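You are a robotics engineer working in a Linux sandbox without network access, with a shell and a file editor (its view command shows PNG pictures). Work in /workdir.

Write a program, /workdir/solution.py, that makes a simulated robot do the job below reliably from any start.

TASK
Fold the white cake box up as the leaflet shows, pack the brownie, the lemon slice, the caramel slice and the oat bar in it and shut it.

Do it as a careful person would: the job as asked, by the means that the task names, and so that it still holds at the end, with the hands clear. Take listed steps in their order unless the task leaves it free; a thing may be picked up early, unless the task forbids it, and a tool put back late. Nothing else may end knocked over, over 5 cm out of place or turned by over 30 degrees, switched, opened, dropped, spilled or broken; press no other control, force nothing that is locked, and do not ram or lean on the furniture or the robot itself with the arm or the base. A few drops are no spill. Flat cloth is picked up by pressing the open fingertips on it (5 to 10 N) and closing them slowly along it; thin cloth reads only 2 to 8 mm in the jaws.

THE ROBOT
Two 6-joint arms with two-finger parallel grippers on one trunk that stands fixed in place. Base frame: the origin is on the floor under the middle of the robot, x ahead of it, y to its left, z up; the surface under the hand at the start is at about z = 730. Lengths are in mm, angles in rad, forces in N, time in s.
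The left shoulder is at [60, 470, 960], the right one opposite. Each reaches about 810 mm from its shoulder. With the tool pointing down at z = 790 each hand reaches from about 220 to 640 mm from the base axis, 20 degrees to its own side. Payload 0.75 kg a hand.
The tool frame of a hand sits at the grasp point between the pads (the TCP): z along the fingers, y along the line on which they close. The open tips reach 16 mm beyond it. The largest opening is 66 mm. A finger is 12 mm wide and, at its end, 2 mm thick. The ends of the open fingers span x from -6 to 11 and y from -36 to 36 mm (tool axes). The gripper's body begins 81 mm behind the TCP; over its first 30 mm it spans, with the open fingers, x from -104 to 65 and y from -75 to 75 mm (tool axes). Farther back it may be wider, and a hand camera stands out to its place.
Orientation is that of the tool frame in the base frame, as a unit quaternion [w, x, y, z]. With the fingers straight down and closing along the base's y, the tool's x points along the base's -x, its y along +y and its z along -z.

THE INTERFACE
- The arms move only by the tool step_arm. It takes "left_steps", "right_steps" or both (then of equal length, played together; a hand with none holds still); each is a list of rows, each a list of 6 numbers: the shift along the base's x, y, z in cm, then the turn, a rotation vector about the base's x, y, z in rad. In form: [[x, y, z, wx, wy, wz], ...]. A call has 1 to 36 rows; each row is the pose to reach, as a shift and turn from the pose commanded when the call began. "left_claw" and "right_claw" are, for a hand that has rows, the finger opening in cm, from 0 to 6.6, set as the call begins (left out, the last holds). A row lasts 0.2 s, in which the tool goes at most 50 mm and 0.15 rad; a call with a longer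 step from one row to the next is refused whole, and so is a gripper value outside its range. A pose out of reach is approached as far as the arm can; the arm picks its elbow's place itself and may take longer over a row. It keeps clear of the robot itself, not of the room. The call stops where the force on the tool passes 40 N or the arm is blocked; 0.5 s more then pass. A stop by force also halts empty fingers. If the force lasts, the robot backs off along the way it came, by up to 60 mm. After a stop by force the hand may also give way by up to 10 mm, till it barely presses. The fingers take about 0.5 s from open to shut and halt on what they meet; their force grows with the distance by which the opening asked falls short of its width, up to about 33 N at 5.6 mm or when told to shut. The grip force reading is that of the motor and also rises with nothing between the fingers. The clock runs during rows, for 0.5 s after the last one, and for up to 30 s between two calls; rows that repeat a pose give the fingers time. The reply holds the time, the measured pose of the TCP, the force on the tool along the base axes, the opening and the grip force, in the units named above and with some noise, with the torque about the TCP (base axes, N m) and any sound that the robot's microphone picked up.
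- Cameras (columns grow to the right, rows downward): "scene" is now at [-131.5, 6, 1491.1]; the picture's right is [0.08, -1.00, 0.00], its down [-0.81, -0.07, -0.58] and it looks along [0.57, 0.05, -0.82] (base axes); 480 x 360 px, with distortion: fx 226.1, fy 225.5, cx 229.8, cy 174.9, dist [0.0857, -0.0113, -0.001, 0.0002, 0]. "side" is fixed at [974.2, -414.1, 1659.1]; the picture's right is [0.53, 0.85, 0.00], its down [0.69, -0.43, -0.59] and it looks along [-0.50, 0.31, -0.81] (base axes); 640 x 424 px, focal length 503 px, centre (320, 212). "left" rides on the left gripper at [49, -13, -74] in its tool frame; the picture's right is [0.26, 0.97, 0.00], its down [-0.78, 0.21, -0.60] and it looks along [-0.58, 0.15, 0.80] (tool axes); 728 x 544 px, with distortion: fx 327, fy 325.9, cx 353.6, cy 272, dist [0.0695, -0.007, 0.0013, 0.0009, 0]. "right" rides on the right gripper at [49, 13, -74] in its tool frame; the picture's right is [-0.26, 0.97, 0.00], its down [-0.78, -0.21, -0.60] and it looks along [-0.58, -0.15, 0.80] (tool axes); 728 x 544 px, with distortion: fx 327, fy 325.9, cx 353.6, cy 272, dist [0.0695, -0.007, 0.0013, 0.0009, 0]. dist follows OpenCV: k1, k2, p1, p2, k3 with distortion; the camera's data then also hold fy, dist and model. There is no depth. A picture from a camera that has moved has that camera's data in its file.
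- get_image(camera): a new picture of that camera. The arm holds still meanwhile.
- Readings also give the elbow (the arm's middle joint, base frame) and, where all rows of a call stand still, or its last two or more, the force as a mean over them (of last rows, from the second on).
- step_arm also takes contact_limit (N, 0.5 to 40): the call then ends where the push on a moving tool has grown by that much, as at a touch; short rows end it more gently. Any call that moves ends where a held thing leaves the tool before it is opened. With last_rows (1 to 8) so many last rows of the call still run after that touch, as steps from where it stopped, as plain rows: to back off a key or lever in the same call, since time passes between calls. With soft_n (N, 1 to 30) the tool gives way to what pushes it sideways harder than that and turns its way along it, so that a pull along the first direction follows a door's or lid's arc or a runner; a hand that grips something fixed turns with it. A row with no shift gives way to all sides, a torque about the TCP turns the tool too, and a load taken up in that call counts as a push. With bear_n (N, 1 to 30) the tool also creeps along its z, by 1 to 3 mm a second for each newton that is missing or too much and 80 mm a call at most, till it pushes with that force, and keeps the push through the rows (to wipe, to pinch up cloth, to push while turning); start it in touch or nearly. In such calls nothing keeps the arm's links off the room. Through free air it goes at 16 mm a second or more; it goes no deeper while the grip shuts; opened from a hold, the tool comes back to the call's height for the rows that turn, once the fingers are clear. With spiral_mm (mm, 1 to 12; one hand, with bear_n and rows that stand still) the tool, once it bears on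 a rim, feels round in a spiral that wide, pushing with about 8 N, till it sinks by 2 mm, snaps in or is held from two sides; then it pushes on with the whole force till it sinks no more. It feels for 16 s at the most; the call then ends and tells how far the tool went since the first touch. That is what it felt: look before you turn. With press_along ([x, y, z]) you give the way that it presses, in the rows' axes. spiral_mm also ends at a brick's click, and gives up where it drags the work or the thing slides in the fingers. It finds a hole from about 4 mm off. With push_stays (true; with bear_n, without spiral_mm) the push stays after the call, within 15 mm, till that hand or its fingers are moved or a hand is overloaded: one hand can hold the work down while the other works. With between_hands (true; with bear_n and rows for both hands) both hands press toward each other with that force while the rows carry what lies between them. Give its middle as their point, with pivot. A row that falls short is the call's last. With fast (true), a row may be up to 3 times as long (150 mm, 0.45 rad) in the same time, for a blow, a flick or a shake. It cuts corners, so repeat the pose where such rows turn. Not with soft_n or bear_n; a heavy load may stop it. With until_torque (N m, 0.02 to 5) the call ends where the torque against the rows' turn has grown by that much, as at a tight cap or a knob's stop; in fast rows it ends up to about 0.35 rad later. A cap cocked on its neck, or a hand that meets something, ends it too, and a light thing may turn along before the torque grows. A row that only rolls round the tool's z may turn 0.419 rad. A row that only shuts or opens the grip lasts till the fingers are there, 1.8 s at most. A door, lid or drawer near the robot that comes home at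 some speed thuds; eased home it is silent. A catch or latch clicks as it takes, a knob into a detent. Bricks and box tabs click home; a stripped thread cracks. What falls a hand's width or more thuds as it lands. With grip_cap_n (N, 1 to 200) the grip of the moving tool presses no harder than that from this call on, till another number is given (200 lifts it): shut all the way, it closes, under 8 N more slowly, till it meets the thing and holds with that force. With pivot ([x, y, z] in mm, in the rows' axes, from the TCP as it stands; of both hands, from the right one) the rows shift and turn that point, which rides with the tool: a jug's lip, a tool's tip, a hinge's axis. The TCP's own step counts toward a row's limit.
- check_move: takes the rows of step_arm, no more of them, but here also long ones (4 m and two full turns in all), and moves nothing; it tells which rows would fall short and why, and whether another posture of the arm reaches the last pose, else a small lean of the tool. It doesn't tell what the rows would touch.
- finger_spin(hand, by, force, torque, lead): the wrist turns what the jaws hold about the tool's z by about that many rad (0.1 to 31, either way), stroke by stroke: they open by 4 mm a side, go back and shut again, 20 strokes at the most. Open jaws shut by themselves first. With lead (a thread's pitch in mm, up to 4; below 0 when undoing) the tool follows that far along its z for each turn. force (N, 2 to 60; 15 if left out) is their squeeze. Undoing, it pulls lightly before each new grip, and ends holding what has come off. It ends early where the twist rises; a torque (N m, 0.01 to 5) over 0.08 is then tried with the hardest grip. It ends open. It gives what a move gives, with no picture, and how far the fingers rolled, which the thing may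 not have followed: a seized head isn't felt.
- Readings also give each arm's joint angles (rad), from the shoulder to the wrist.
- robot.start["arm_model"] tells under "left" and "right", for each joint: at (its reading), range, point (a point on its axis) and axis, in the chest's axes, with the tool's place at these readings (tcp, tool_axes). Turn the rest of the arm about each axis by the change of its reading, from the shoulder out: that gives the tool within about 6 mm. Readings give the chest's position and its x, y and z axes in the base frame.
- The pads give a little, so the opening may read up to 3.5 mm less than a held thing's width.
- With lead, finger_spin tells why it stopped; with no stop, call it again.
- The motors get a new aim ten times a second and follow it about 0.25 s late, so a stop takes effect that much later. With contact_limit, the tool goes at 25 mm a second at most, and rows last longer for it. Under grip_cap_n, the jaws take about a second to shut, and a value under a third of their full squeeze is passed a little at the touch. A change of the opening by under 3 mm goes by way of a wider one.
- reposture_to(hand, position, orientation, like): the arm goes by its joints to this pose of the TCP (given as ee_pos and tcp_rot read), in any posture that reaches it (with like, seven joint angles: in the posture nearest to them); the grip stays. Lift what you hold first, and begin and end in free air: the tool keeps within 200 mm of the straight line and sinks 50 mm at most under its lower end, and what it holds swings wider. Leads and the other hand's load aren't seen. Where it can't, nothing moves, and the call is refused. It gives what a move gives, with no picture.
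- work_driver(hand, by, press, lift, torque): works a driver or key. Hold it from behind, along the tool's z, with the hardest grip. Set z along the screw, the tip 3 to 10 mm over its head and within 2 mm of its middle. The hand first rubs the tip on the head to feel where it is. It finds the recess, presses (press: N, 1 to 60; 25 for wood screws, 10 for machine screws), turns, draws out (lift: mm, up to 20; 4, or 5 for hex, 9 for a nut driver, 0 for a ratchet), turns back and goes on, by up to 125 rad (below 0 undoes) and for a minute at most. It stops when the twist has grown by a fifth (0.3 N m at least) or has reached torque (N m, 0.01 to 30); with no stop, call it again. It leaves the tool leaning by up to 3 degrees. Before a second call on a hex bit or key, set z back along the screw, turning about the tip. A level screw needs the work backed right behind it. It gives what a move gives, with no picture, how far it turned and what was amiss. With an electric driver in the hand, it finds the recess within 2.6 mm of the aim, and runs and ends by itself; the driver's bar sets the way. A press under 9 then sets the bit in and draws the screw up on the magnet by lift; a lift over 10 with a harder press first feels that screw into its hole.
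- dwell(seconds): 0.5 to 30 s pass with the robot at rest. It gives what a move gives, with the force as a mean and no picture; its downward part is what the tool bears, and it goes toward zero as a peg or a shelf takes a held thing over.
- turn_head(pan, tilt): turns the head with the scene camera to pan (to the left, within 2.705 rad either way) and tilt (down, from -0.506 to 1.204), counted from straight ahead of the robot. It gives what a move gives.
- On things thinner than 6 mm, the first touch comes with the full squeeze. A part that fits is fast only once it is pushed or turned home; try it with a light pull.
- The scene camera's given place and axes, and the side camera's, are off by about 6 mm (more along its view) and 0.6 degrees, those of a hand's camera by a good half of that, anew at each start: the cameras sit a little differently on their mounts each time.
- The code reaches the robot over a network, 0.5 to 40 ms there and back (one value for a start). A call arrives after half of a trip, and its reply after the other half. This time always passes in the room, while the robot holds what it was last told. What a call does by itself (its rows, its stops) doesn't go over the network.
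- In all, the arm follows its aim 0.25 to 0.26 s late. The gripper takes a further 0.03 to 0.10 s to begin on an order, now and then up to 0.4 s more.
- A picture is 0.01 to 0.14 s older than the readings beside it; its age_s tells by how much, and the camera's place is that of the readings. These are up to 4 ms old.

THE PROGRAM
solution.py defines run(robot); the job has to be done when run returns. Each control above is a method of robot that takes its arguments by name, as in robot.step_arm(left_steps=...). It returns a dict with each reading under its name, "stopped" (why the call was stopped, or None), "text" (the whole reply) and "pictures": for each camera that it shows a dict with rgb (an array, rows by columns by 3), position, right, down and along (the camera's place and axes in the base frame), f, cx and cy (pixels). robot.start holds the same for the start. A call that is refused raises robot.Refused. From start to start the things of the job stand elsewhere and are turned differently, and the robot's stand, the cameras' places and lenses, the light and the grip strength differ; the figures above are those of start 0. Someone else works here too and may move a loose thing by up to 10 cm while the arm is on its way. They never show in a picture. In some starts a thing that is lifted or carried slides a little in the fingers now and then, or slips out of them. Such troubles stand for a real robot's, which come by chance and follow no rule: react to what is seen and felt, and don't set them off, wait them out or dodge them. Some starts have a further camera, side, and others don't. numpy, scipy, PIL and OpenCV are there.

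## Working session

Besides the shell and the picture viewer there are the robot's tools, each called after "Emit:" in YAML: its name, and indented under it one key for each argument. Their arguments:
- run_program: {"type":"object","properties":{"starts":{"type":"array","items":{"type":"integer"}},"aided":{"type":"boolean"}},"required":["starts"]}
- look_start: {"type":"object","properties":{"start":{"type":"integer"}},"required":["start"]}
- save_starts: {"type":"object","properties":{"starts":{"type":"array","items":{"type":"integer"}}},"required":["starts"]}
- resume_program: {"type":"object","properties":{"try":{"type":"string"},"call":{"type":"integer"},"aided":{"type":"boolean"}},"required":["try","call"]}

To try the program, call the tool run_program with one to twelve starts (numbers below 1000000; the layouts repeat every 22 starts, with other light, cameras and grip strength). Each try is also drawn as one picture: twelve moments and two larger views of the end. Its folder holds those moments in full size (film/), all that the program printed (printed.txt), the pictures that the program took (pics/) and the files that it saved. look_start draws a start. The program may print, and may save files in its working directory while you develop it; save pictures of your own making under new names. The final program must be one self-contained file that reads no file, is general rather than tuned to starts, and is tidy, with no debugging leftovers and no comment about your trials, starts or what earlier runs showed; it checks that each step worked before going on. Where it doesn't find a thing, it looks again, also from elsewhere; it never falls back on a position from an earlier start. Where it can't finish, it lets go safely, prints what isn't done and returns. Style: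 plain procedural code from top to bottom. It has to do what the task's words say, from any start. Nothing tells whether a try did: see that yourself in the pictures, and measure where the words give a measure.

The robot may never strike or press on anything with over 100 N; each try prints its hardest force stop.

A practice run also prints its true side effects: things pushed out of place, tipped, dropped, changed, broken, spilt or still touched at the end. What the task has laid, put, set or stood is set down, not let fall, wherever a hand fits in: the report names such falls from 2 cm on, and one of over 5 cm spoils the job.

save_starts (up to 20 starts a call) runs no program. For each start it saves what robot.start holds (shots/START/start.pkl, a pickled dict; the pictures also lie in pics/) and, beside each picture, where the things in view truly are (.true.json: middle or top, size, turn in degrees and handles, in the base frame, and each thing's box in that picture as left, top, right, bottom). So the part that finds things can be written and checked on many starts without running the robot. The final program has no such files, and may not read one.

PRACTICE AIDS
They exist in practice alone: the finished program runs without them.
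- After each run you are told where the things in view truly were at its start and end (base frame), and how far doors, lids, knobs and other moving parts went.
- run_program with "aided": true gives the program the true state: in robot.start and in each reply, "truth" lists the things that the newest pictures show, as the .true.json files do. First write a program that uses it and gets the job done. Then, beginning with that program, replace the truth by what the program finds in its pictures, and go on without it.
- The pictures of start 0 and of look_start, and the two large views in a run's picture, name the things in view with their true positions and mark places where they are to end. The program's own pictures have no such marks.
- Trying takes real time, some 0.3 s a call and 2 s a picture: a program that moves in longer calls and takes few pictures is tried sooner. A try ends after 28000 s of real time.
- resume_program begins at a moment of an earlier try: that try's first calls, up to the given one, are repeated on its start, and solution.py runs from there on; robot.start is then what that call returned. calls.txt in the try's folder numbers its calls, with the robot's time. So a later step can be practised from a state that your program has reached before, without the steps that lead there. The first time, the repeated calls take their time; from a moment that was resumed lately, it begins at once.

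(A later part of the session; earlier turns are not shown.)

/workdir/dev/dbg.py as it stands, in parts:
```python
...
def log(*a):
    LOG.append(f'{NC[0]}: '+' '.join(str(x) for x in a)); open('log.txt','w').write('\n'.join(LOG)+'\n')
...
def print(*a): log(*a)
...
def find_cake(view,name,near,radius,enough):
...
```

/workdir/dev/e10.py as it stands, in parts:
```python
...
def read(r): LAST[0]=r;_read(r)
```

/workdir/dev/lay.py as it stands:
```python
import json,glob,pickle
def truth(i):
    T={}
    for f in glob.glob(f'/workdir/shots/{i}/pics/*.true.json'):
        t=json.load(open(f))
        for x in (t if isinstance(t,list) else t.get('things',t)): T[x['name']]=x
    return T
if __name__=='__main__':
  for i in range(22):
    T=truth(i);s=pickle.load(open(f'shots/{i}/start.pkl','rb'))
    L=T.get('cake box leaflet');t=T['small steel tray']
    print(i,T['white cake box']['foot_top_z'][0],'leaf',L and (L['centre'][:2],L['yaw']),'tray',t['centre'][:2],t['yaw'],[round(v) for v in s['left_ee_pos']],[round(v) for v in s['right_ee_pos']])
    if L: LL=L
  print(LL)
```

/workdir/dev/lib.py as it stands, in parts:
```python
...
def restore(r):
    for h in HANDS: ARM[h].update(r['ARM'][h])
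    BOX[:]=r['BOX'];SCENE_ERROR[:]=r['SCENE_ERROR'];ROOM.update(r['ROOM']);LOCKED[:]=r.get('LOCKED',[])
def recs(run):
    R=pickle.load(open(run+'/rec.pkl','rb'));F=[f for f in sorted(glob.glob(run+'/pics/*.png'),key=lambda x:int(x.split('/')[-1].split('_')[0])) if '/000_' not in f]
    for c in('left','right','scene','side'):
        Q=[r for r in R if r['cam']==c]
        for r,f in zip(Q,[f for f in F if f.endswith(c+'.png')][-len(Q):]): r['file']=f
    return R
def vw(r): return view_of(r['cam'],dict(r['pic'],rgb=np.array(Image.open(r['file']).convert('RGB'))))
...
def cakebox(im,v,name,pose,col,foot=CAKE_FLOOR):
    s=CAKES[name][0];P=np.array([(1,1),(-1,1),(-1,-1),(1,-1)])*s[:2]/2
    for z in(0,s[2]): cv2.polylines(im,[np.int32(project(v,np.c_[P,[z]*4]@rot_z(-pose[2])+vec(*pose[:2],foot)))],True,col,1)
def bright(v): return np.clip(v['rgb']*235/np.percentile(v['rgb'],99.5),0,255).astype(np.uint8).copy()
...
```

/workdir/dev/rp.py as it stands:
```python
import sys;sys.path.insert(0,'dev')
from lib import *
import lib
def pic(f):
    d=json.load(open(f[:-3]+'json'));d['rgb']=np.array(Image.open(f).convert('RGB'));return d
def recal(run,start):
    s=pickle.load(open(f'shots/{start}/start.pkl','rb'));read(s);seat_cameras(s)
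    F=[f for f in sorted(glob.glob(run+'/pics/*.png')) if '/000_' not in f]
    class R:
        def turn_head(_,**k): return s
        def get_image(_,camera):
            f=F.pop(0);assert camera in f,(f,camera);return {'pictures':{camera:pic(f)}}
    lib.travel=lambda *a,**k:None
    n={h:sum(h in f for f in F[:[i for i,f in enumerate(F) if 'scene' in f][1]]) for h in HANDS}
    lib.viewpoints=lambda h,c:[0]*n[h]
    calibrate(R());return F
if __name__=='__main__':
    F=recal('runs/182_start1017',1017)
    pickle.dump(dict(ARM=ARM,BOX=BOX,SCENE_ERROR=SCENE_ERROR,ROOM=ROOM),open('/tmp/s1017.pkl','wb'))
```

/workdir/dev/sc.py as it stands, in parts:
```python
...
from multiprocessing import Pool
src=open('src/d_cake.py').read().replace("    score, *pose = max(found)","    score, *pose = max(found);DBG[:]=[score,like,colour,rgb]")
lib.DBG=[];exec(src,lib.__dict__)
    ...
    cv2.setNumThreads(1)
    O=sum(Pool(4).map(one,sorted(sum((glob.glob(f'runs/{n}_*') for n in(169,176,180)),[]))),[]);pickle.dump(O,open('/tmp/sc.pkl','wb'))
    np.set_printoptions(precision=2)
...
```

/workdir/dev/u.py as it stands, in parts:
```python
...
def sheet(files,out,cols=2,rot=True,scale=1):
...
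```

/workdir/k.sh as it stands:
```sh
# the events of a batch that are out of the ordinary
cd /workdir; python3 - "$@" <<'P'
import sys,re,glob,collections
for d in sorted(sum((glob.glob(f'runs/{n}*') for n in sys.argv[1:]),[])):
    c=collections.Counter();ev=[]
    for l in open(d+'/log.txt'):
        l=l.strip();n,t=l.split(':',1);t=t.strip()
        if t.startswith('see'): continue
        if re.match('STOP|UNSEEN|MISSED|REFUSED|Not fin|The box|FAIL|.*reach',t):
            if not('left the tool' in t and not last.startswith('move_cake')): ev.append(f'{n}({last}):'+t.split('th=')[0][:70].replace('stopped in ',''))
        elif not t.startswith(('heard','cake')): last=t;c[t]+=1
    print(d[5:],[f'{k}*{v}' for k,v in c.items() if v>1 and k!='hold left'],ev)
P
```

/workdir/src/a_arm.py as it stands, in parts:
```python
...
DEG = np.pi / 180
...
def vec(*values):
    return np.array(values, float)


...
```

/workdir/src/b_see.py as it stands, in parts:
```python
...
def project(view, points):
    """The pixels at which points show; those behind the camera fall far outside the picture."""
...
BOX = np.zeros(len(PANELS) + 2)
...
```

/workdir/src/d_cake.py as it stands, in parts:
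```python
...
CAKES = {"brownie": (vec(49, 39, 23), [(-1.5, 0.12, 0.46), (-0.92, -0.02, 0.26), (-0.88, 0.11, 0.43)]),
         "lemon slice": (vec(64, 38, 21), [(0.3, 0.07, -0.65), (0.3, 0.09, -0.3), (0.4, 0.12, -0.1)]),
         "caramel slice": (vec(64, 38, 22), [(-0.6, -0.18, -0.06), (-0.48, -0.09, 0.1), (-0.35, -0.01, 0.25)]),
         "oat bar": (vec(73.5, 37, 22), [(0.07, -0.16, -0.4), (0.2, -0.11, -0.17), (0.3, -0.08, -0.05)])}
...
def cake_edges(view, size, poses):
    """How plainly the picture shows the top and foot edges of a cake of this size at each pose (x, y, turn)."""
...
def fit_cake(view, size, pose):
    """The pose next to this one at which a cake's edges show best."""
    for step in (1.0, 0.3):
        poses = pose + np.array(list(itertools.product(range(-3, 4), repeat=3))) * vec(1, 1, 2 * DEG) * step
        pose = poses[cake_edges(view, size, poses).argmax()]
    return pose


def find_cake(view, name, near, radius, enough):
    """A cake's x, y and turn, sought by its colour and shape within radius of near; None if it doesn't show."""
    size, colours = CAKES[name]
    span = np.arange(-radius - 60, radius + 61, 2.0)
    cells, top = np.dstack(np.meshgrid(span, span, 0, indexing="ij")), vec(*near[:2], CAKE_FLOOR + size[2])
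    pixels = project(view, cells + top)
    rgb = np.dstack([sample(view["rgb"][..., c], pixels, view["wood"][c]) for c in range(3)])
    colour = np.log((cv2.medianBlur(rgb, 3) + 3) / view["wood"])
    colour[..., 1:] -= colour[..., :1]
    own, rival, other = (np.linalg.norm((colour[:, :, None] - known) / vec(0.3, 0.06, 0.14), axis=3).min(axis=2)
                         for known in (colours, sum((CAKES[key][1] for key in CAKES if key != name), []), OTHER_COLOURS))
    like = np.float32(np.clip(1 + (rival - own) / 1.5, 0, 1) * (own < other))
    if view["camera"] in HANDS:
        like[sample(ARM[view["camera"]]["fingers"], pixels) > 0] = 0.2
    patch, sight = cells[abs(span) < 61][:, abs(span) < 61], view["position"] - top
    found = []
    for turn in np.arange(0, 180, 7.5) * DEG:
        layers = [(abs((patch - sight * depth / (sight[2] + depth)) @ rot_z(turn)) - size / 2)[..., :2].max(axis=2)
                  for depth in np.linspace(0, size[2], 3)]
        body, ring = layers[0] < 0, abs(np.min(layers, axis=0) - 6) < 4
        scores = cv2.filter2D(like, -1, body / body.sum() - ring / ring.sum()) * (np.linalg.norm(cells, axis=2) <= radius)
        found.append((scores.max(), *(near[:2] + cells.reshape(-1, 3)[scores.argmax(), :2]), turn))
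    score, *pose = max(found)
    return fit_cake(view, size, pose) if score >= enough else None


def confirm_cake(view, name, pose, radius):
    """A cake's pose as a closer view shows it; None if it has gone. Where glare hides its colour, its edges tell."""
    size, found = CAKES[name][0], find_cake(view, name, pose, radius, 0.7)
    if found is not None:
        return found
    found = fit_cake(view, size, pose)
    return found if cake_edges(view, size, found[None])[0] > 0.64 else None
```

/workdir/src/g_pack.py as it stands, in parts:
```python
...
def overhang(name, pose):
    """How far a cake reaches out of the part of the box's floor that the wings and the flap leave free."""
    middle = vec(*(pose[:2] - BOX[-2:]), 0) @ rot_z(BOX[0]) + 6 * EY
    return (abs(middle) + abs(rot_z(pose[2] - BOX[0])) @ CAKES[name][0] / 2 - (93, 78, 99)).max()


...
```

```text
truly, at the start (base frame, mm): white cake box middle [491.0, -210.0, 731.0], turned -171.0 degrees; brownie middle [571.0, 222.0, 746.0], turned 120.0 degrees; white cake box inside top [492.0, -212.0, 733.0], turned -171.0 degrees; lemon slice middle [510.0, 183.0, 744.0], turned 115.0 degrees; caramel slice middle [447.0, 148.0, 745.0], turned 113.0 degrees; oat bar middle [380.0, 122.0, 745.0], turned 119.0 degrees; small steel tray middle [477.0, 169.0, 735.0], turned 117.0 degrees; white cake box right front ear middle [348.0, -119.0, 731.0], turned to -0.0 degrees (shut 90.0, open 0.0); white cake box right side middle [366.0, -230.0, 731.0], turned to 0.0 degrees (shut 90.0, open 0.0); chimney biscuit middle [518.0, 378.0, 766.0], turned -90.0 degrees; white cake box inner wall middle [464.0, -42.0, 731.0], turned to -0.0 degrees (shut 90.0, open 0.0); white cake box front wall middle [474.0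, -99.0, 731.0], turned to -0.0 degrees (shut 90.0, open 0.0); forked tree biscuit middle [566.0, 378.0, 776.0], turned -90.0 degrees; white cake box wall top middle [469.0, -71.0, 731.0], turned to -0.0 degrees (shut 90.0, open 0.0); white cake box right back ear middle [384.0, -340.0, 731.0], turned to 0.0 degrees (shut 90.0, open 0.0); forked tree biscuit middle [614.0, 378.0, 776.0], turned -90.0 degrees
truly, at the end (base frame, mm): white cake box middle [385.0, -54.0, 731.0], turned -179.0 degrees; brownie middle [333.0, -10.0, 745.0], turned 89.0 degrees; white cake box inside top [385.0, -55.0, 733.0], turned -179.0 degrees; lemon slice middle [336.0, -93.0, 743.0], turned 91.0 degrees; caramel slice middle [388.0, -14.0, 744.0], turned 91.0 degrees; oat bar middle [390.0, -90.0, 744.0], turned 91.0 degrees; chimney biscuit middle [518.0, 378.0, 766.0], turned -90.0 degrees; fence biscuit middle [518.0, 463.0, 760.0], turned -90.0 degrees; forked tree biscuit middle [566.0, 378.0, 776.0], turned -90.0 degrees; snowman biscuit middle [566.0, 463.0, 775.0], turned -90.0 degrees; fence biscuit middle [518.0, 548.0, 760.0], turned -90.0 degrees; gingerbread man middle [566.0, 548.0, 774.0], turned -90.0 degrees; forked tree biscuit middle [614.0, 378.0, 776.0], turned -90.0 degrees; pointed tree biscuit middle [614.0, 463.0, 781.0], turned -90.0 degrees; white cake box back wall middle [386.0, -140.0, 757.0], turned to 89.8 degrees (shut 90.0, open 0.0); small biscuit holder middle [590.0, 463.0, 739.0], turned -90.0 degrees
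truly, parts that move: white cake box right front ear turns from 90 (shut) to 0 (open) degrees: -0 at the start, -28 to 147.6 on the way, 89.6 at the end; white cake box right side turns from 90 (shut) to 0 (open) degrees: 0 at the start, 0 to 148.2 on the way, 89.5 at the end; white cake box inner wall turns from 90 (shut) to 0 (open) degrees: -0 at the start, -0 to 132 on the way, 89.4 at the end; white cake box front wall turns from 90 (shut) to 0 (open) degrees: -0 at the start, -0.2 to 90.6 on the way, 89.4 at the end; white cake box wall top turns from 90 (shut) to 0 (open) degrees: -0 at the start, -0.5 to 91.8 on the way, 89.8 at the end; white cake box right back ear turns from 90 (shut) to 0 (open) degrees: 0 at the start, -28.4 to 153.8 on the way, 89.6 at the end; white cake box right lid wing turns from 90 (shut) to 0 (open) degrees: 0 at the start, 0 to 154.1 on the way, 90.5 at the end; white cake box lid turns from 90 (shut) to 0 (open) degrees: 0 at the start, -1.9 to 92.2 on the way, 92.2 at the end

start 326: the program ran to its end; ended at 1477 s after 542 calls; force stops 0; side effects: brownie broken; picture: runs/188_start326/film.png
truly, at the start (base frame, mm): white cake box middle [422.0, -206.0, 731.0], turned -174.0 degrees; brownie middle [382.0, 136.0, 746.0], turned -92.0 degrees; white cake box inside top [422.0, -207.0, 733.0], turned -174.0 degrees; lemon slice middle [454.0, 137.0, 744.0], turned -97.0 degrees; caramel slice middle [526.0, 133.0, 745.0], turned -99.0 degrees; oat bar middle [597.0, 120.0, 745.0], turned -93.0 degrees; white cake box right front ear middle [283.0, -108.0, 731.0], turned to -0.0 degrees (shut 90.0, open 0.0); white cake box front wall middle [410.0, -94.0, 731.0], turned to -0.0 degrees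 (shut 90.0, open 0.0); white cake box wall top middle [406.0, -65.0, 731.0], turned to -0.0 degrees (shut 90.0, open 0.0); white cake box inner wall middle [403.0, -37.0, 731.0], turned to -0.0 degrees (shut 90.0, open 0.0); white cake box right side middle [295.0, -220.0, 731.0], turned to 0.0 degrees (shut 90.0, open 0.0); small steel tray middle [490.0, 131.0, 735.0], turned -95.0 degrees; white cake box left front ear middle [536.0, -80.0, 731.0], turned to -0.0 degrees (shut 90.0, open 0.0); white cake box left side middle [548.0, -192.0, 731.0], turned to 0.0 degrees (shut 90.0, open 0.0); white cake box right back ear middle [308.0, -331.0, 731.0], turned to 0.0 degrees (shut 90.0, open 0.0); white cake box back wall middle [434.0, -317.0, 731.0], turned to -0.0 degrees (shut 90.0, open 0.0)
truly, at the end (base frame, mm): white cake box middle [380.0, -31.0, 731.0], turned -179.0 degrees; brownie middle [379.0, 19.0, 743.0], turned -90.0 degrees; white cake box inside top [381.0, -33.0, 733.0], turned -179.0 degrees; lemon slice middle [330.0, -74.0, 743.0], turned -89.0 degrees; caramel slice middle [383.0, -69.0, 744.0], turned -88.0 degrees; oat bar middle [437.0, -14.0, 744.0], turned -88.0 degrees; chimney biscuit middle [568.0, 378.0, 766.0], turned -90.0 degrees; fence biscuit middle [568.0, 463.0, 760.0], turned -90.0 degrees; forked tree biscuit middle [616.0, 378.0, 776.0], turned -90.0 degrees; snowman biscuit middle [616.0, 463.0, 775.0], turned -90.0 degrees; fence biscuit middle [568.0, 548.0, 760.0], turned -90.0 degrees; white cake box back wall middle [383.0, -119.0, 757.0], turned to 87.2 degrees (shut 90.0, open 0.0); gingerbread man middle [616.0, 548.0, 774.0], turned -90.0 degrees; white cake box right back ear middle [309.0, -117.0, 757.0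], turned to 89.4 degrees (shut 90.0, open 0.0); white cake box left back ear middle [456.0, -113.0, 757.0], turned to 89.4 degrees (shut 90.0, open 0.0); forked tree biscuit middle [664.0, 378.0, 776.0], turned -90.0 degrees
truly, parts that move: white cake box right front ear turns from 90 (shut) to 0 (open) degrees: -0 at the start, -28.5 to 148.7 on the way, 89.6 at the end; white cake box front wall turns from 90 (shut) to 0 (open) degrees: -0 at the start, -0.3 to 90.5 on the way, 89.4 at the end; white cake box wall top turns from 90 (shut) to 0 (open) degrees: -0 at the start, -0.9 to 88.7 on the way, 86.1 at the end; white cake box inner wall turns from 90 (shut) to 0 (open) degrees: -0 at the start, -0 to 132.8 on the way, 93.1 at the end; white cake box right side turns from 90 (shut) to 0 (open) degrees: 0 at the start, 0 to 148.4 on the way, 89.1 at the end; white cake box left front ear turns from 90 (shut) to 0 (open) degrees: -0 at the start, -30.3 to 145.3 on the way, 89.6 at the end; white cake box left side turns from 90 (shut) to 0 (open) degrees: 0 at the start, 0 to 148.9 on the way, 89 at the end; white cake box right back ear turns from 90 (shut) to 0 (open) degrees: 0 at the start, -28.9 to 148.6 on the way, 89.4 at the end

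start 349: the program ran to its end; ended at 1507 s after 527 calls; force stops 0; side effects: none; picture: runs/188_start349/film.png
truly, at the start (base frame, mm): white cake box middle [393.0, -79.0, 731.0], turned -157.0 degrees; brownie middle [345.0, 219.0, 746.0], turned -89.0 degrees; white cake box inside top [393.0, -80.0, 733.0], turned -157.0 degrees; lemon slice middle [418.0, 222.0, 744.0], turned -94.0 degrees; caramel slice middle [490.0, 221.0, 745.0], turned -96.0 degrees; oat bar middle [561.0, 211.0, 745.0], turned -90.0 degrees; white cake box right side middle [276.0, -129.0, 731.0], turned to 0.0 degrees (shut 90.0, open 0.0); white cake box front wall middle [348.0, 24.0, 731.0], turned to -0.0 degrees (shut 90.0, open 0.0); white cake box right front ear middle [231.0, -26.0, 731.0], turned to -0.0 degrees (shut 90.0, open 0.0); white cake box back wall middle [437.0, -182.0, 731.0], turned to -0.0 degrees (shut 90.0, open 0.0); white cake box wall top middle [337.0, 51.0, 731.0], turned to -0.0 degrees (shut 90.0, open 0.0); white cake box right back ear middle [320.0, -232.0, 731.0], turned to 0.0 degrees (shut 90.0, open 0.0); white cake box inner wall middle [325.0, 77.0, 731.0], turned to -0.0 degrees (shut 90.0, open 0.0); white cake box left side middle [509.0, -28.0, 731.0], turned to 0.0 degrees (shut 90.0, open 0.0); small steel tray middle [454.0, 218.0, 735.0], turned -92.0 degrees; white cake box left front ear middle [464.0, 75.0, 731.0], turned to -0.0 degrees (shut 90.0, open 0.0)
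truly, at the end (base frame, mm): white cake box middle [382.0, -45.0, 731.0], turned 180.0 degrees; brownie middle [436.0, -4.0, 745.0], turned -90.0 degrees; white cake box inside top [382.0, -47.0, 733.0], turned 180.0 degrees; lemon slice middle [384.0, -8.0, 743.0], turned -90.0 degrees; caramel slice middle [385.0, -86.0, 744.0], turned -90.0 degrees; oat bar middle [331.0, -14.0, 744.0], turned -90.0 degrees; chimney biscuit middle [518.0, 478.0, 766.0], turned -90.0 degrees; forked tree biscuit middle [566.0, 478.0, 776.0], turned -90.0 degrees; fence biscuit middle [518.0, 563.0, 760.0], turned -90.0 degrees; small steel tray middle [454.0, 218.0, 735.0], turned -92.0 degrees; snowman biscuit middle [566.0, 563.0, 775.0], turned -90.0 degrees; forked tree biscuit middle [614.0, 478.0, 776.0], turned -90.0 degrees; white cake box back wall middle [381.0, -132.0, 757.0], turned to 89.8 degrees (shut 90.0, open 0.0); white cake box left back ear middle [454.0, -129.0, 757.0], turned to 89.6 degrees (shut 90.0, open 0.0); white cake box right back ear middle [308.0, -127.0, 757.0], turned to 92.1 degrees (shut 90.0, open 0.0); pointed tree biscuit middle [614.0, 563.0, 781.0], turned -90.0 degrees
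truly, parts that move: white cake box right side turns from 90 (shut) to 0 (open) degrees: 0 at the start, 0 to 148.3 on the way, 89.6 at the end; white cake box front wall turns from 90 (shut) to 0 (open) degrees: -0 at the start, -0.2 to 90.6 on the way, 89.4 at the end; white cake box right front ear turns from 90 (shut) to 0 (open) degrees: -0 at the start, -28.2 to 148.4 on the way, 89.6 at the end; white cake box back wall turns from 90 (shut) to 0 (open) degrees: -0 at the start, -1 to 90.6 on the way, 89.8 at the end; white cake box wall top turns from 90 (shut) to 0 (open) degrees: -0 at the start, -0.6 to 92.2 on the way, 90.4 at the end; white cake box right back ear turns from 90 (shut) to 0 (open) degrees: 0 at the start, -28.6 to 161.2 on the way, 92.1 at the end; white cake box inner wall turns from 90 (shut) to 0 (open) degrees: -0 at the start, -0 to 134.7 on the way, 88.8 at the end; white cake box left side turns from 90 (shut) to 0 (open) degrees: 0 at the start, 0 to 149.4 on the way, 89.5 at the end

start 350: the program ran to its end; ended at 1339 s after 456 calls; force stops 0; side effects: none; picture: runs/188_start350/film.png
truly, at the start (base frame, mm): white cake box middle [418.0, -88.0, 731.0], turned 173.0 degrees; brownie middle [426.0, 234.0, 746.0], turned -83.0 degrees; white cake box inside top [418.0, -89.0, 733.0], turned 173.0 degrees; lemon slice middle [497.0, 246.0, 744.0], turned -88.0 degrees; caramel slice middle [569.0, 253.0, 745.0], turned -90.0 degrees; oat bar middle [641.0, 250.0, 745.0], turned -84.0 degrees; white cake box right side middle [292.0, -73.0, 731.0], turned to 0.0 degrees (shut 90.0, open 0.0); white cake box right front ear middle [305.0, 39.0, 731.0], turned to -0.0 degrees (shut 90.0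, open 0.0); white cake box right back ear middle [279.0, -184.0, 731.0], turned to 0.0 degrees (shut 90.0, open 0.0); white cake box front wall middle [431.0, 24.0, 731.0], turned to -0.0 degrees (shut 90.0, open 0.0); white cake box wall top middle [434.0, 53.0, 731.0], turned to -0.0 degrees (shut 90.0, open 0.0); white cake box inner wall middle [437.0, 81.0, 731.0], turned to -0.0 degrees (shut 90.0, open 0.0); white cake box back wall middle [405.0, -199.0, 731.0], turned to -0.0 degrees (shut 90.0, open 0.0); chimney biscuit middle [518.0, 478.0, 766.0], turned -90.0 degrees; forked tree biscuit middle [566.0, 478.0, 776.0], turned -90.0 degrees; white cake box right lid wing middle [277.0, -296.0, 731.0], turned to 0.0 degrees (shut 90.0, open 0.0)
truly, at the end (base frame, mm): white cake box middle [382.0, -42.0, 731.0], turned -180.0 degrees; brownie middle [436.0, -2.0, 745.0], turned -90.0 degrees; white cake box inside top [382.0, -44.0, 733.0], turned -180.0 degrees; lemon slice middle [384.0, -5.0, 743.0], turned -90.0 degrees; caramel slice middle [387.0, -84.0, 744.0], turned -90.0 degrees; oat bar middle [331.0, -13.0, 744.0], turned -90.0 degrees; chimney biscuit middle [518.0, 478.0, 766.0], turned -90.0 degrees; forked tree biscuit middle [566.0, 478.0, 776.0], turned -90.0 degrees; fence biscuit middle [518.0, 563.0, 760.0], turned -90.0 degrees; snowman biscuit middle [566.0, 563.0, 775.0], turned -90.0 degrees; forked tree biscuit middle [614.0, 478.0, 776.0], turned -90.0 degrees; white cake box back wall middle [382.0, -129.0, 757.0], turned to 88.0 degrees (shut 90.0, open 0.0); white cake box left back ear middle [456.0, -125.0, 757.0], turned to 89.5 degrees (shut 90.0, open 0.0); white cake box right back ear middle [309.0, -125.0, 757.0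], turned to 89.5 degrees (shut 90.0, open 0.0); small steel tray middle [533.0, 245.0, 735.0], turned -86.0 degrees; pointed tree biscuit middle [614.0, 563.0, 781.0], turned -90.0 degrees
truly, parts that move: white cake box right side turns from 90 (shut) to 0 (open) degrees: 0 at the start, 0 to 148.6 on the way, 89.6 at the end; white cake box right front ear turns from 90 (shut) to 0 (open) degrees: -0 at the start, -29.1 to 147.1 on the way, 89.6 at the end; white cake box right back ear turns from 90 (shut) to 0 (open) degrees: 0 at the start, -29.6 to 155.9 on the way, 89.5 at the end; white cake box front wall turns from 90 (shut) to 0 (open) degrees: -0 at the start, -0.2 to 90.5 on the way, 89.5 at the end; white cake box wall top turns from 90 (shut) to 0 (open) degrees: -0 at the start, -0.3 to 94.7 on the way, 92.7 at the end; white cake box inner wall turns from 90 (shut) to 0 (open) degrees: -0 at the start, -0 to 131.8 on the way, 86.5 at the end; white cake box back wall turns from 90 (shut) to 0 (open) degrees: -0 at the start, -1.1 to 90.5 on the way, 88 at the end; white cake box right lid wing turns from 90 (shut) to 0 (open) degrees: 0 at the start, 0 to 161.1 on the way, 90.6 at the end

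start 351: the program ran to its end; ended at 1254 s after 441 calls; force stops 0; side effects: none; picture: runs/188_start351/film.png
truly, at the start (base frame, mm): white cake box middle [482.0, -128.0, 731.0], turned -174.0 degrees; brownie middle [419.0, 217.0, 746.0], turned -69.0 degrees; white cake box inside top [482.0, -130.0, 733.0], turned -174.0 degrees; lemon slice middle [486.0, 246.0, 744.0], turned -74.0 degrees; caramel slice middle [554.0, 270.0, 745.0], turned -76.0 degrees; oat bar middle [624.0, 285.0, 745.0], turned -70.0 degrees; small steel tray middle [521.0, 254.0, 735.0], turned -72.0 degrees; chimney biscuit middle [568.0, 478.0, 766.0], turned -90.0 degrees; forked tree biscuit middle [616.0, 478.0, 776.0], turned -90.0 degrees; forked tree biscuit middle [664.0, 478.0, 776.0], turned -90.0 degrees; white cake box right front ear middle [344.0, -29.0, 731.0], turned to -0.0 degrees (shut 90.0, open 0.0); fence biscuit middle [568.0, 563.0, 760.0], turned -90.0 degrees; white cake box right side middle [355.0, -141.0, 731.0], turned to 0.0 degrees (shut 90.0, open 0.0); white cake box inner wall middle [465.0, 40.0, 731.0], turned to -0.0 degrees (shut 90.0, open 0.0); snowman biscuit middle [616.0, 563.0, 775.0], turned -90.0 degrees; white cake box wall top middle [468.0, 12.0, 731.0], turned to -0.0 degrees (shut 90.0, open 0.0)
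truly, at the end (base frame, mm): white cake box middle [381.0, -42.0, 731.0], turned 180.0 degrees; white cake box inside top [381.0, -44.0, 733.0], turned 180.0 degrees; lemon slice middle [383.0, -8.0, 743.0], turned -87.0 degrees; caramel slice middle [385.0, -83.0, 744.0], turned -90.0 degrees; oat bar middle [331.0, -14.0, 744.0], turned -89.0 degrees; chimney biscuit middle [568.0, 478.0, 766.0], turned -90.0 degrees; forked tree biscuit middle [616.0, 478.0, 776.0], turned -90.0 degrees; small steel tray middle [521.0, 254.0, 735.0], turned -72.0 degrees; white cake box back wall middle [381.0, -129.0, 757.0], turned to 88.2 degrees (shut 90.0, open 0.0); fence biscuit middle [568.0, 563.0, 760.0], turned -90.0 degrees; white cake box right back ear middle [308.0, -125.0, 757.0], turned to 89.5 degrees (shut 90.0, open 0.0); white cake box left back ear middle [454.0, -126.0, 757.0], turned to 89.5 degrees (shut 90.0, open 0.0); snowman biscuit middle [616.0, 563.0, 775.0], turned -90.0 degrees; forked tree biscuit middle [664.0, 478.0, 776.0], turned -90.0 degrees; fence biscuit middle [568.0, 648.0, 760.0], turned -90.0 degrees; white cake box lid middle [381.0, -48.0, 779.0], turned to 93.9 degrees (shut 90.0, open 0.0)
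truly, parts that move: white cake box right front ear turns from 90 (shut) to 0 (open) degrees: -0 at the start, -27.8 to 148 on the way, 89.6 at the end; white cake box right side turns from 90 (shut) to 0 (open) degrees: 0 at the start, 0 to 148.2 on the way, 89.6 at the end; white cake box inner wall turns from 90 (shut) to 0 (open) degrees: -0 at the start, -0 to 134.7 on the way, 86.4 at the end; white cake box wall top turns from 90 (shut) to 0 (open) degrees: -0 at the start, -0.5 to 94.9 on the way, 92.8 at the end; white cake box front wall turns from 90 (shut) to 0 (open) degrees: -0 at the start, -0.2 to 90.6 on the way, 89.5 at the end; white cake box right lid wing turns from 90 (shut) to 0 (open) degrees: 0 at the start, 0 to 156.4 on the way, 90.9 at the end; white cake box lid turns from 90 (shut) to 0 (open) degrees: 0 at the start, -2 to 93.9 on the way, 93.9 at the end; white cake box lid flap turns from 90 (shut) to 0 (open) degrees: 0 at the start, 0 to 115.3 on the way, 85.9 at the end
```

```bash
cd /workdir; ./k.sh 188; sed -n '/raise_lid/,$p' runs/188_start326/log.txt | cut -c1-190; grep -h "see pinch" runs/188*/log.txt | awk '{print $4,$5,$6,$7,$8,$9,$10}' | grep -E "end-1[2-9]|slid[2-9]" 
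```

```text
188_start326 ['prise far wall*2', 'carry_box*6', 'prise inner*2', 'sweep far wing*2', 'move_cake oat bar*2', 'move_cake caramel slice*2', 'move_cake brownie*6'] ['410(move_cake brownie):MISSED brownie [382.0, 1.0, 745.0] 0 14', '436(move_cake brownie):MISSED brownie [381.0, 9.0, 744.0] 0 14', '461(move_cake brownie):MISSED brownie [381.0, 9.0, 744.0] 0 14', '469(move_cake brownie):MISSED brownie [381.0, 9.0, 744.0] 0 14', '512(move_cake brownie):MISSED brownie [379.0, 18.0, 744.0] 0 14', '542(lower_lid):The box is folded, packed and shut.']
188_start341 ['drag_blank*2', 'prise far wall*2', 'carry_box*6', 'prise inner*2', 'prise far wing*2', 'prise flap*2'] ['478(lower_lid):The box is folded, packed and shut.']
188_start342 ['drag_blank*4', 'prise far wall*3', 'sweep far wall*2', 'carry_box*7', 'prise near wall*2', 'prise inner*2', 'prise far wing*3'] ['508(lower_lid):The box is folded, packed and shut.']
188_start343 ['drag_blank*2', 'carry_box*6', 'prise inner*2', 'prise far wing*2'] ['441(lower_lid):The box is folded, packed and shut.']
188_start344 ['carry_box*6', 'prise inner*2', 'prise far wing*2', 'move_cake lemon slice*2'] ['442(lower_lid):The box is folded, packed and shut.']
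188_start345 ['drag_blank*2', 'carry_box*5'] ['410(lower_lid):The box is folded, packed and shut.']
188_start346 ['drag_blank*2', 'sweep far wall*2', 'carry_box*7', 'prise inner*2', 'prise flap*2'] ['452(lower_lid):The box is folded, packed and shut.']
188_start347 ['drag_blank*2', 'prise far wall*2', 'carry_box*6', 'prise near wall*2', 'prise far wing*2'] ['449(lower_lid):The box is folded, packed and shut.']
188_start349 ['drag_blank*2', 'prise far wall*2', 'carry_box*7', 'prise inner*2', 'lock_front*2', 'prise far wing*2', 'move_cake caramel slice*2'] ['56(drag_blank):UNSEEN ', '103(sweep far wall):UNSEEN ', '527(lower_lid):The box is folded, packed and shut.']
188_start350 ['drag_blank*2', 'prise far wall*2', 'carry_box*5', 'push_ear far right*4'] ['456(lower_lid):The box is folded, packed and shut.']
188_start351 ['prise far wall*2', 'carry_box*6', 'prise inner*2', 'prise far wing*2'] ['441(lower_lid):The box is folded, packed and shut.']
326: raise_lid
339:   see th=-0 F=90 T=86 I=94 B=24 L=-1 Fl=62 Sn=88 Efn=90 Ebn=86 Wn=90 Sf=89 Eff=90 Ebf=87 Wf=90 x=381 y=-50 | err 
339: pack
343:   see th=0 F=90 T=86 I=94 B=25 L=-2 Fl=64 Sn=90 Efn=90 Ebn=83 Wn=91 Sf=88 Eff=90 Ebf=86 Wf=89 x=379 y=-46 | err Fl+3 Ebn-3
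345: move_cake oat bar
360:   see th=0 F=90 T=86 I=94 B=25 L=-2 Fl=66 Sn=90 Efn=90 Ebn=82 Wn=93 Sf=88 Eff=90 Ebf=85 Wf=89 x=379 y=-45 | err Fl+5 Ebn-5
362: move_cake caramel slice
368:   see th=0 F=90 T=86 I=94 B=24 L=-1 Fl=66 Sn=90 Efn=90 Ebn=82 Wn=92 Sf=88 Eff=90 Ebf=85 Wf=90 x=379 y=-45 | err Fl+5 Ebn-4
370: move_cake caramel slice
385:   see th=0 F=90 T=86 I=94 B=25 L=-2 Fl=67 Sn=90 Efn=90 Ebn=81 Wn=93 Sf=87 Eff=90 Ebf=85 Wf=89 x=379 y=-45 | err Fl+6 Ebn-6
385:   cake err brownie [ -86.3 -143.7   19.6] 100
391: move_cake brownie
406:   see th=0 F=90 T=86 I=94 B=25 L=-2 Fl=67 Sn=90 Efn=90 Ebn=80 Wn=93 Sf=88 Eff=90 Ebf=85 Wf=90 x=379 y=-45 | err Fl+6 Ebn-6
406:   cake err brownie [-1.2  2.1 76.4] 100
408:   cake err brownie [ -5.8  -5.6 -86.6] 110
408: move_cake brownie
410:   MISSED brownie [382.0, 1.0, 745.0] 0 14
432:   see th=1 F=90 T=86 I=94 B=27 L=-2 Fl=65 Sn=90 Efn=90 Ebn=85 Wn=91 Sf=88 Eff=90 Ebf=87 Wf=89 x=379 y=-43 | err Fl+4
432:   cake err brownie [-1.7  0.6 75.2] 100
434:   cake err brownie [-5.7 -5.4 88.4] 110
434: move_cake brownie
436:   MISSED brownie [381.0, 9.0, 744.0] 0 14
440:   see th=1 F=90 T=86 I=94 B=27 L=-2 Fl=66 Sn=89 Efn=90 Ebn=85 Wn=91 Sf=88 Eff=90 Ebf=87 Wf=89 x=379 y=-43 | err Fl+5
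440:   cake err brownie [-0.6  0.7 76. ] 100
442: move_cake lemon slice
457:   see th=1 F=90 T=86 I=94 B=27 L=-2 Fl=66 Sn=89 Efn=90 Ebn=85 Wn=91 Sf=88 Eff=90 Ebf=87 Wf=89 x=379 y=-43 | err Fl+5
457:   cake err brownie [-3.3 -0.3 78.8] 100
459:   cake err brownie [-5.3 -5.3 89.3] 110
459: move_cake brownie
461:   MISSED brownie [381.0, 9.0, 744.0] 0 14
465:   see th=1 F=90 T=86 I=94 B=27 L=-3 Fl=66 Sn=89 Efn=90 Ebn=85 Wn=91 Sf=88 Eff=90 Ebf=87 Wf=89 x=379 y=-43 | err Fl+5
465:   cake err brownie [-1.8  1.  73.4] 100
467:   cake err brownie [-5.1 -6.  89. ] 110
467: move_cake brownie
469:   MISSED brownie [381.0, 9.0, 744.0] 0 14
491:   see th=2 F=90 T=86 I=94 B=27 L=-3 Fl=64 Sn=86 Efn=90 Ebn=85 Wn=84 Sf=90 Eff=90 Ebf=93 Wf=88 x=380 y=-46 | err Fl+3 Sn-3 Ebf+7 y-11
491:   cake err brownie [-3.6 -2.  76.6] 100
493: move_cake oat bar
508:   see th=1 F=90 T=86 I=94 B=27 L=-2 Fl=63 Sn=88 Efn=90 Ebn=87 Wn=90 Sf=89 Eff=90 Ebf=87 Wf=89 x=380 y=-35 | err 
508:   cake err brownie [  1.2  -3.5 -77.8] 100
510:   cake err brownie [ 4.8 -5.4 89.7] 110
510: move_cake brownie
512:   MISSED brownie [379.0, 18.0, 744.0] 0 14
514:   see th=2 F=90 T=86 I=94 B=28 L=-2 Fl=64 Sn=90 Efn=90 Ebn=85 Wn=91 Sf=88 Eff=90 Ebf=87 Wf=89 x=379 y=-34 | err Fl+3
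514:   cake err brownie [  4.7  -0.9 -89.1] 100
514: shut
514: lower_lid
539:   see th=2 F=90 T=86 I=94 B=84 L=92 Fl=50 Sn=91 Efn=90 Ebn=90 Wn=91 Sf=90 Eff=90 Ebf=90 Wf=89 x=381 y=-34 | err B-3 L+3 Fl-40 y-3
541:   see th=2 F=90 T=86 I=94 B=87 L=89 Fl=52 Sn=91 Efn=90 Ebn=90 Wn=91 Sf=88 Eff=90 Ebf=90 Wf=89 x=380 y=-35 | err Fl-38 y-4
542: The box is folded, packed and shut.
far wall in6 dip3.3 slid5.4 w-6.4 F14
inner in6 dip3.3 slid3.7 w-4.4 F14 end-13.6
far wing in6 dip3.3 slid5.5 w-5.2 F14
flap in2 dip2.6 slid3.1 w-4.2 F25 end-4.3
inner in6 dip3.3 slid5.9 w-7.0 F14 end-7.9
far wing in6 dip3.3 slid4.1 w-3.2 F11
flap in2 dip2.6 slid4.1 w-5.1 F18 end-14.5
flap in6 dip2.3 slid2.4 w-2.6 F11 end-8.4
near wall in2 dip2.6 slid2.4 w-0.9 F24
near wall in6 dip3.3 slid7.7 w-6.3 F29
inner in6 dip3.3 slid0.2 w-5.5 F16 end-14.3
near wing in2 dip2.6 slid3.2 w-1.4 F21
far wing in6 dip3.3 slid4.2 w-6.1 F13
far wall in6 dip3.3 slid3.8 w-5.1 F14
far wing in6 dip3.3 slid3.5 w-6.9 F13
flap in2 dip2.6 slid3.5 w-3.7 F25 end-4.0
far wall in6 dip3.3 slid4.6 w-4.4 F15
inner in6 dip3.3 slid1.5 w-3.6 F14 end-13.6
far wing in6 dip3.3 slid5.9 w-7.0 F14
flap in2 dip2.6 slid2.8 w-4.7 F29 end-4.7
far wall in6 dip3.3 slid5.6 w-3.2 F15
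near wall in2 dip2.6 slid4.5 w-4.9 F26
inner in6 dip3.3 slid2.3 w-3.0 F17 end-8.1
near wing in2 dip2.6 slid3.0 w-4.6 F26
far wing in6 dip3.3 slid6.5 w-5.0 F13
flap in2 dip2.6 slid3.0 w-4.5 F26 end-4.3
far wall in6 dip3.3 slid4.3 w-3.7 F15
inner in6 dip3.3 slid1.6 w-2.2 F15 end-14.3
near wing in2 dip2.6 slid3.9 w-2.8 F24
far wing in6 dip3.3 slid2.4 w-4.5 F13
flap in2 dip2.6 slid6.3 w-7.6 F26 end-14.8
flap in6 dip2.3 slid2.3 w-4.1 F22 end-8.6
far wall in6 dip3.3 slid2.9 w-2.4 F13
near wall in6 dip3.3 slid5.3 w-7.7 F26
inner in6 dip3.3 slid2.4 w-4.2 F14 end-8.5
far wing in6 dip3.3 slid3.5 w-4.7 F12
far wall in6 dip3.3 slid4.3 w-5.1 F15
inner in6 dip3.3 slid3.5 w-4.3 F15 end-7.7
far wing in6 dip3.3 slid5.1 w-7.3 F13
far wall in6 dip3.3 slid3.6 w-3.8 F14
inner in6 dip3.3 slid3.6 w-6.2 F15 end-7.5
near wing in2 dip2.6 slid3.4 w-3.7 F30
far wing in6 dip3.3 slid3.9 w-4.1 F14
inner in6 dip3.3 slid5.4 w-5.5 F16 end-7.1
far wing in6 dip3.3 slid3.2 w-3.7 F13
far wing in6 dip1.9 slid3.1 w-2.2 F12
```

```bash
cd /workdir && cat > /tmp/v.py <<'E'
import sys;sys.path.insert(0,'dev')
from lib import *
R=recs('runs/188_start326');ims=[]
for r in R:
    if r['n'] in(387,391,393,395,406,408,410,436):
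        restore(r);v=vw(r);t=r['truth'].get('brownie');im=bright(v)
        if t:
            print(r['n'],t['centre'],t['yaw'],t['size'],t['tilt'],v['wood'])
            cakebox(im,v,'brownie',vec(*t['centre'][:2],t['yaw']*DEG),(0,255,0))
            p=find_cake(v,'brownie',vec(*t['centre'][:2]),30,0)
            cakebox(im,v,'brownie',p,(255,0,0));print(p,overhang('brownie',p))
            c=np.int32(project(v,vec(*t['centre'])));im=np.pad(im,((200,200),(200,200),(0,0)))[c[1]+200-120:c[1]+200+120,c[0]+200-160:c[0]+200+160]
        ims.append(np.uint8(255*(im/255)**.6))
sheet(ims,'/tmp/a.png',4,scale=.55)
E
python3 /tmp/v.py
```

```text
387 [382.0, 136.0, 746.0] -92.0 [52.0, 42.0, 24.0] 0 [68.4 54.  37.6]
[376.3 128.6   0. ] 121.63028473942794
391 [382.0, 136.0, 746.0] -92.0 [52.0, 42.0, 24.0] 0 [83.3 64.1 43.7]
[382.  133.7   1.6] 131.0451848701477
393 [382.0, 136.0, 746.0] -92.0 [52.0, 42.0, 24.0] 0 [87.7 68.3 47.5]
[382.7 132.7   1.5] 130.61077861084001
395 [382.0, 136.0, 746.0] -92.0 [52.0, 42.0, 24.0] 0 [77.  59.8 41.2]
[383.  133.    1.5] 130.90994761979113
406 [382.0, 1.0, 745.0] -90.0 [52.0, 42.0, 24.0] 0 [76.2 59.2 40.5]
[379.6   2.9   2.9] 0.23574292661612617
408 [382.0, 1.0, 745.0] -90.0 [52.0, 42.0, 24.0] 0 [74.7 58.  40.1]
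[376.   -4.7   0.1] -11.398435565320653
410 [382.0, 1.0, 745.0] -90.0 [52.0, 42.0, 24.0] 0 [98.  76.9 55.3]
[375.7  -6.    0.1] -12.574954283296947
436 [381.0, 9.0, 744.0] -89.0 [52.0, 42.0, 24.0] 0 [90.5 70.7 50.3]
[375.    0.    0.2] -5.518338946928395
```

View /tmp/a.png

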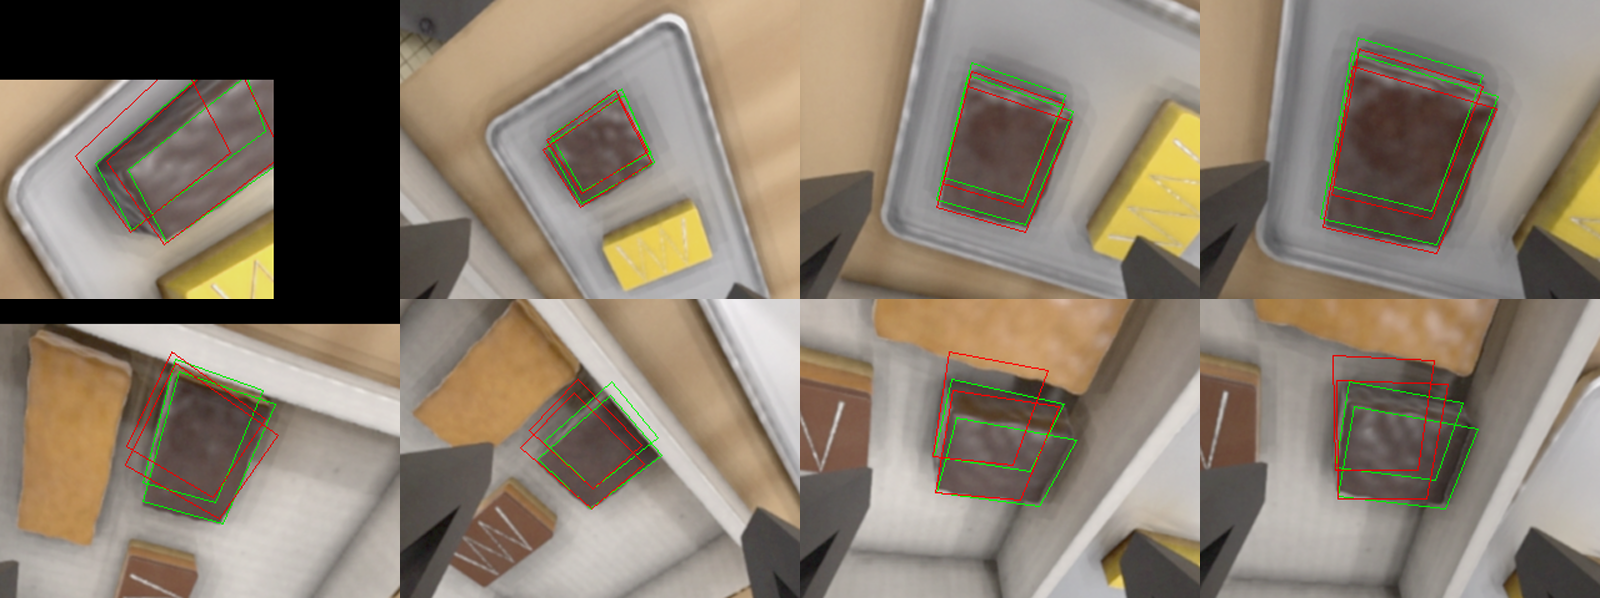

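```bash
cd /workdir && cat dev/sc.py; ls -d runs/1[6-8]*/rec.pkl | wc -l; cat > /tmp/ev.py <<'E'
import sys;sys.path.insert(0,'dev')
from lib import *
import lib,inspect
src=open('src/d_cake.py').read();a=src.index('def find_cake');b=src.index('    score, *pose = max(found)')
exec(src[a:b].replace('find_cake','cands')+'    return found\n',lib.__dict__)
out=[]
for run in sorted(sum((glob.glob(f'runs/{n}_*') for n in sys.argv[2:]),[])):
    try: R=recs(run)
    except Exception: continue
    n0=[int(l.split(':')[0]) for l in open(run+'/log.txt') if l.strip().endswith(': pack')]
    if not n0: continue
    for r in R:
        if r['cam']!='left' or r['n']<n0[0] or 'file' not in r: continue
        if r['truth'].get('white cake box back wall',{}).get('now',0)>60: continue
        restore(r);v=None
        for name in CAKES:
            t=r['truth'].get(name)
            if not t or t['tilt']>5: continue
            v=v or vw(r);c=vec(*t['centre']);px=project(v,c)
            if not(60<px[0]<668 and 50<px[1]<494): continue
            if name!='brownie' and (r['n']+len(name))%4: continue
            F=lib.cands(v,name,c[:2],20,0)
            if max(F)[0]<0.5: continue
            rows=[]
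            for s,*p in F:
                if s<max(F)[0]-0.2: continue
                q=fit_cake(v,CAKES[name][0],p);rows.append((s,cake_edges(v,CAKES[name][0],q[None])[0],*(q[:2]-c[:2]),(q[2]/DEG-t['yaw']+90)%180-90))
            out.append((run,r['n'],name,np.linalg.norm(c[:2]-BOX[-2:])<110,np.array(rows)))
pickle.dump(out,open(sys.argv[1],'wb'))
E
export OMP_NUM_THREADS=1; time (timeout 400 python3 /tmp/ev.py /tmp/e1.pkl 188 & timeout 400 python3 /tmp/ev.py /tmp/e2.pkl 184; wait)
```

```text
import sys;sys.path.insert(0,'dev')
from rp import *
from multiprocessing import Pool
src=open('src/d_cake.py').read().replace("    score, *pose = max(found)","    score, *pose = max(found);DBG[:]=[score,like,colour,rgb]")
lib.DBG=[];exec(src,lib.__dict__)
def looks(run):
    R=recs(run);L=open(run+'/log.txt').read().splitlines()
    mc={int(l.split(':')[0]):l.split('move_cake ')[1] for l in L if 'move_cake' in l}
    if not mc: return
    end=min([int(l.split(':')[0]) for l in L if 'lower_lid' in l]+[min(mc)+130])
    for i,r in enumerate(R):
        if r['cam']!='left' or not min(mc)-1<=r['n']<=end: continue
        restore(r);T=r['truth']
        if 'moved' in r: k,names='box',[n for n in CAKES if n in T and abs(vec(*T[n]['centre'][:2])-BOX[-2:]).max()<80]
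        elif r['n'] in mc: k,names='above',[mc[r['n']]]
        elif R[i-1]['n'] in mc: k,names='c1',[mc[R[i-1]['n']]]
        elif R[i-2]['n'] in mc: k,names='c2',[mc[R[i-2]['n']]]
        else: continue
        v=vw(r)
        for n in names:
            if n in T and T[n]['tilt']<5: yield k,r,v,n,vec(*T[n]['centre'][:2],T[n]['yaw']*DEG)
def one(run):
    out=[];g=np.random.default_rng(0)
    for k,r,v,n,t in looks(run):
        p=lib.find_cake(v,n,t,8,-1);s=lib.DBG[0];e=cake_edges(v,CAKES[n][0],p[None])[0]
        c=lib.DBG[2];m=len(c)//2;c=np.median(c[m-5:m+6,m-5:m+6].reshape(-1,3),0)
        wide=lib.find_cake(v,n,t+(30,20,0),110,-1);assert k[0]=='c' or np.linalg.norm((wide-p)[:2])<8 or print('WIDE',run,r['n'],n,wide-p) is None
        a=g.uniform(0,7);d=g.uniform(25,50);q=p+d*vec(np.cos(a),np.sin(a),0);lib.find_cake(v,n,q,5,-1);q=fit_cake(v,CAKES[n][0],q);s2=lib.DBG[0];e2=cake_edges(v,CAKES[n][0],q[None])[0]
        out.append((run[5:],r['n'],k,n,s,e,np.linalg.norm((p-t)[:2]),((p-t)[2]/DEG+90)%180-90,s2,e2,c))
    return out
if __name__=='__main__':
    cv2.setNumThreads(1)
    O=sum(Pool(4).map(one,sorted(sum((glob.glob(f'runs/{n}_*') for n in(169,176,180)),[]))),[]);pickle.dump(O,open('/tmp/sc.pkl','wb'))
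    np.set_printoptions(precision=2)
    for k in('box','above','c1','c2'):
        for n in CAKES:
            A=np.array([o[4:10] for o in O if o[2]==k and o[3]==n]);P=lambda i,q:np.percentile(abs(A[:,i]),q)
            print(k,n[:3],len(A),'score',P(0,(0,10,50)),'edge',P(1,(0,10,50)),'err',P(2,(50,100)),P(3,(50,100)),'moved',P(4,(50,90,100)),P(5,(50,90,100)))
    for o in O:
        if o[4]<.72: print(o[:4],np.array(o[4:8]),o[10])
91
real	1m14.191s
user	2m3.525s
sys	0m2.800s
```

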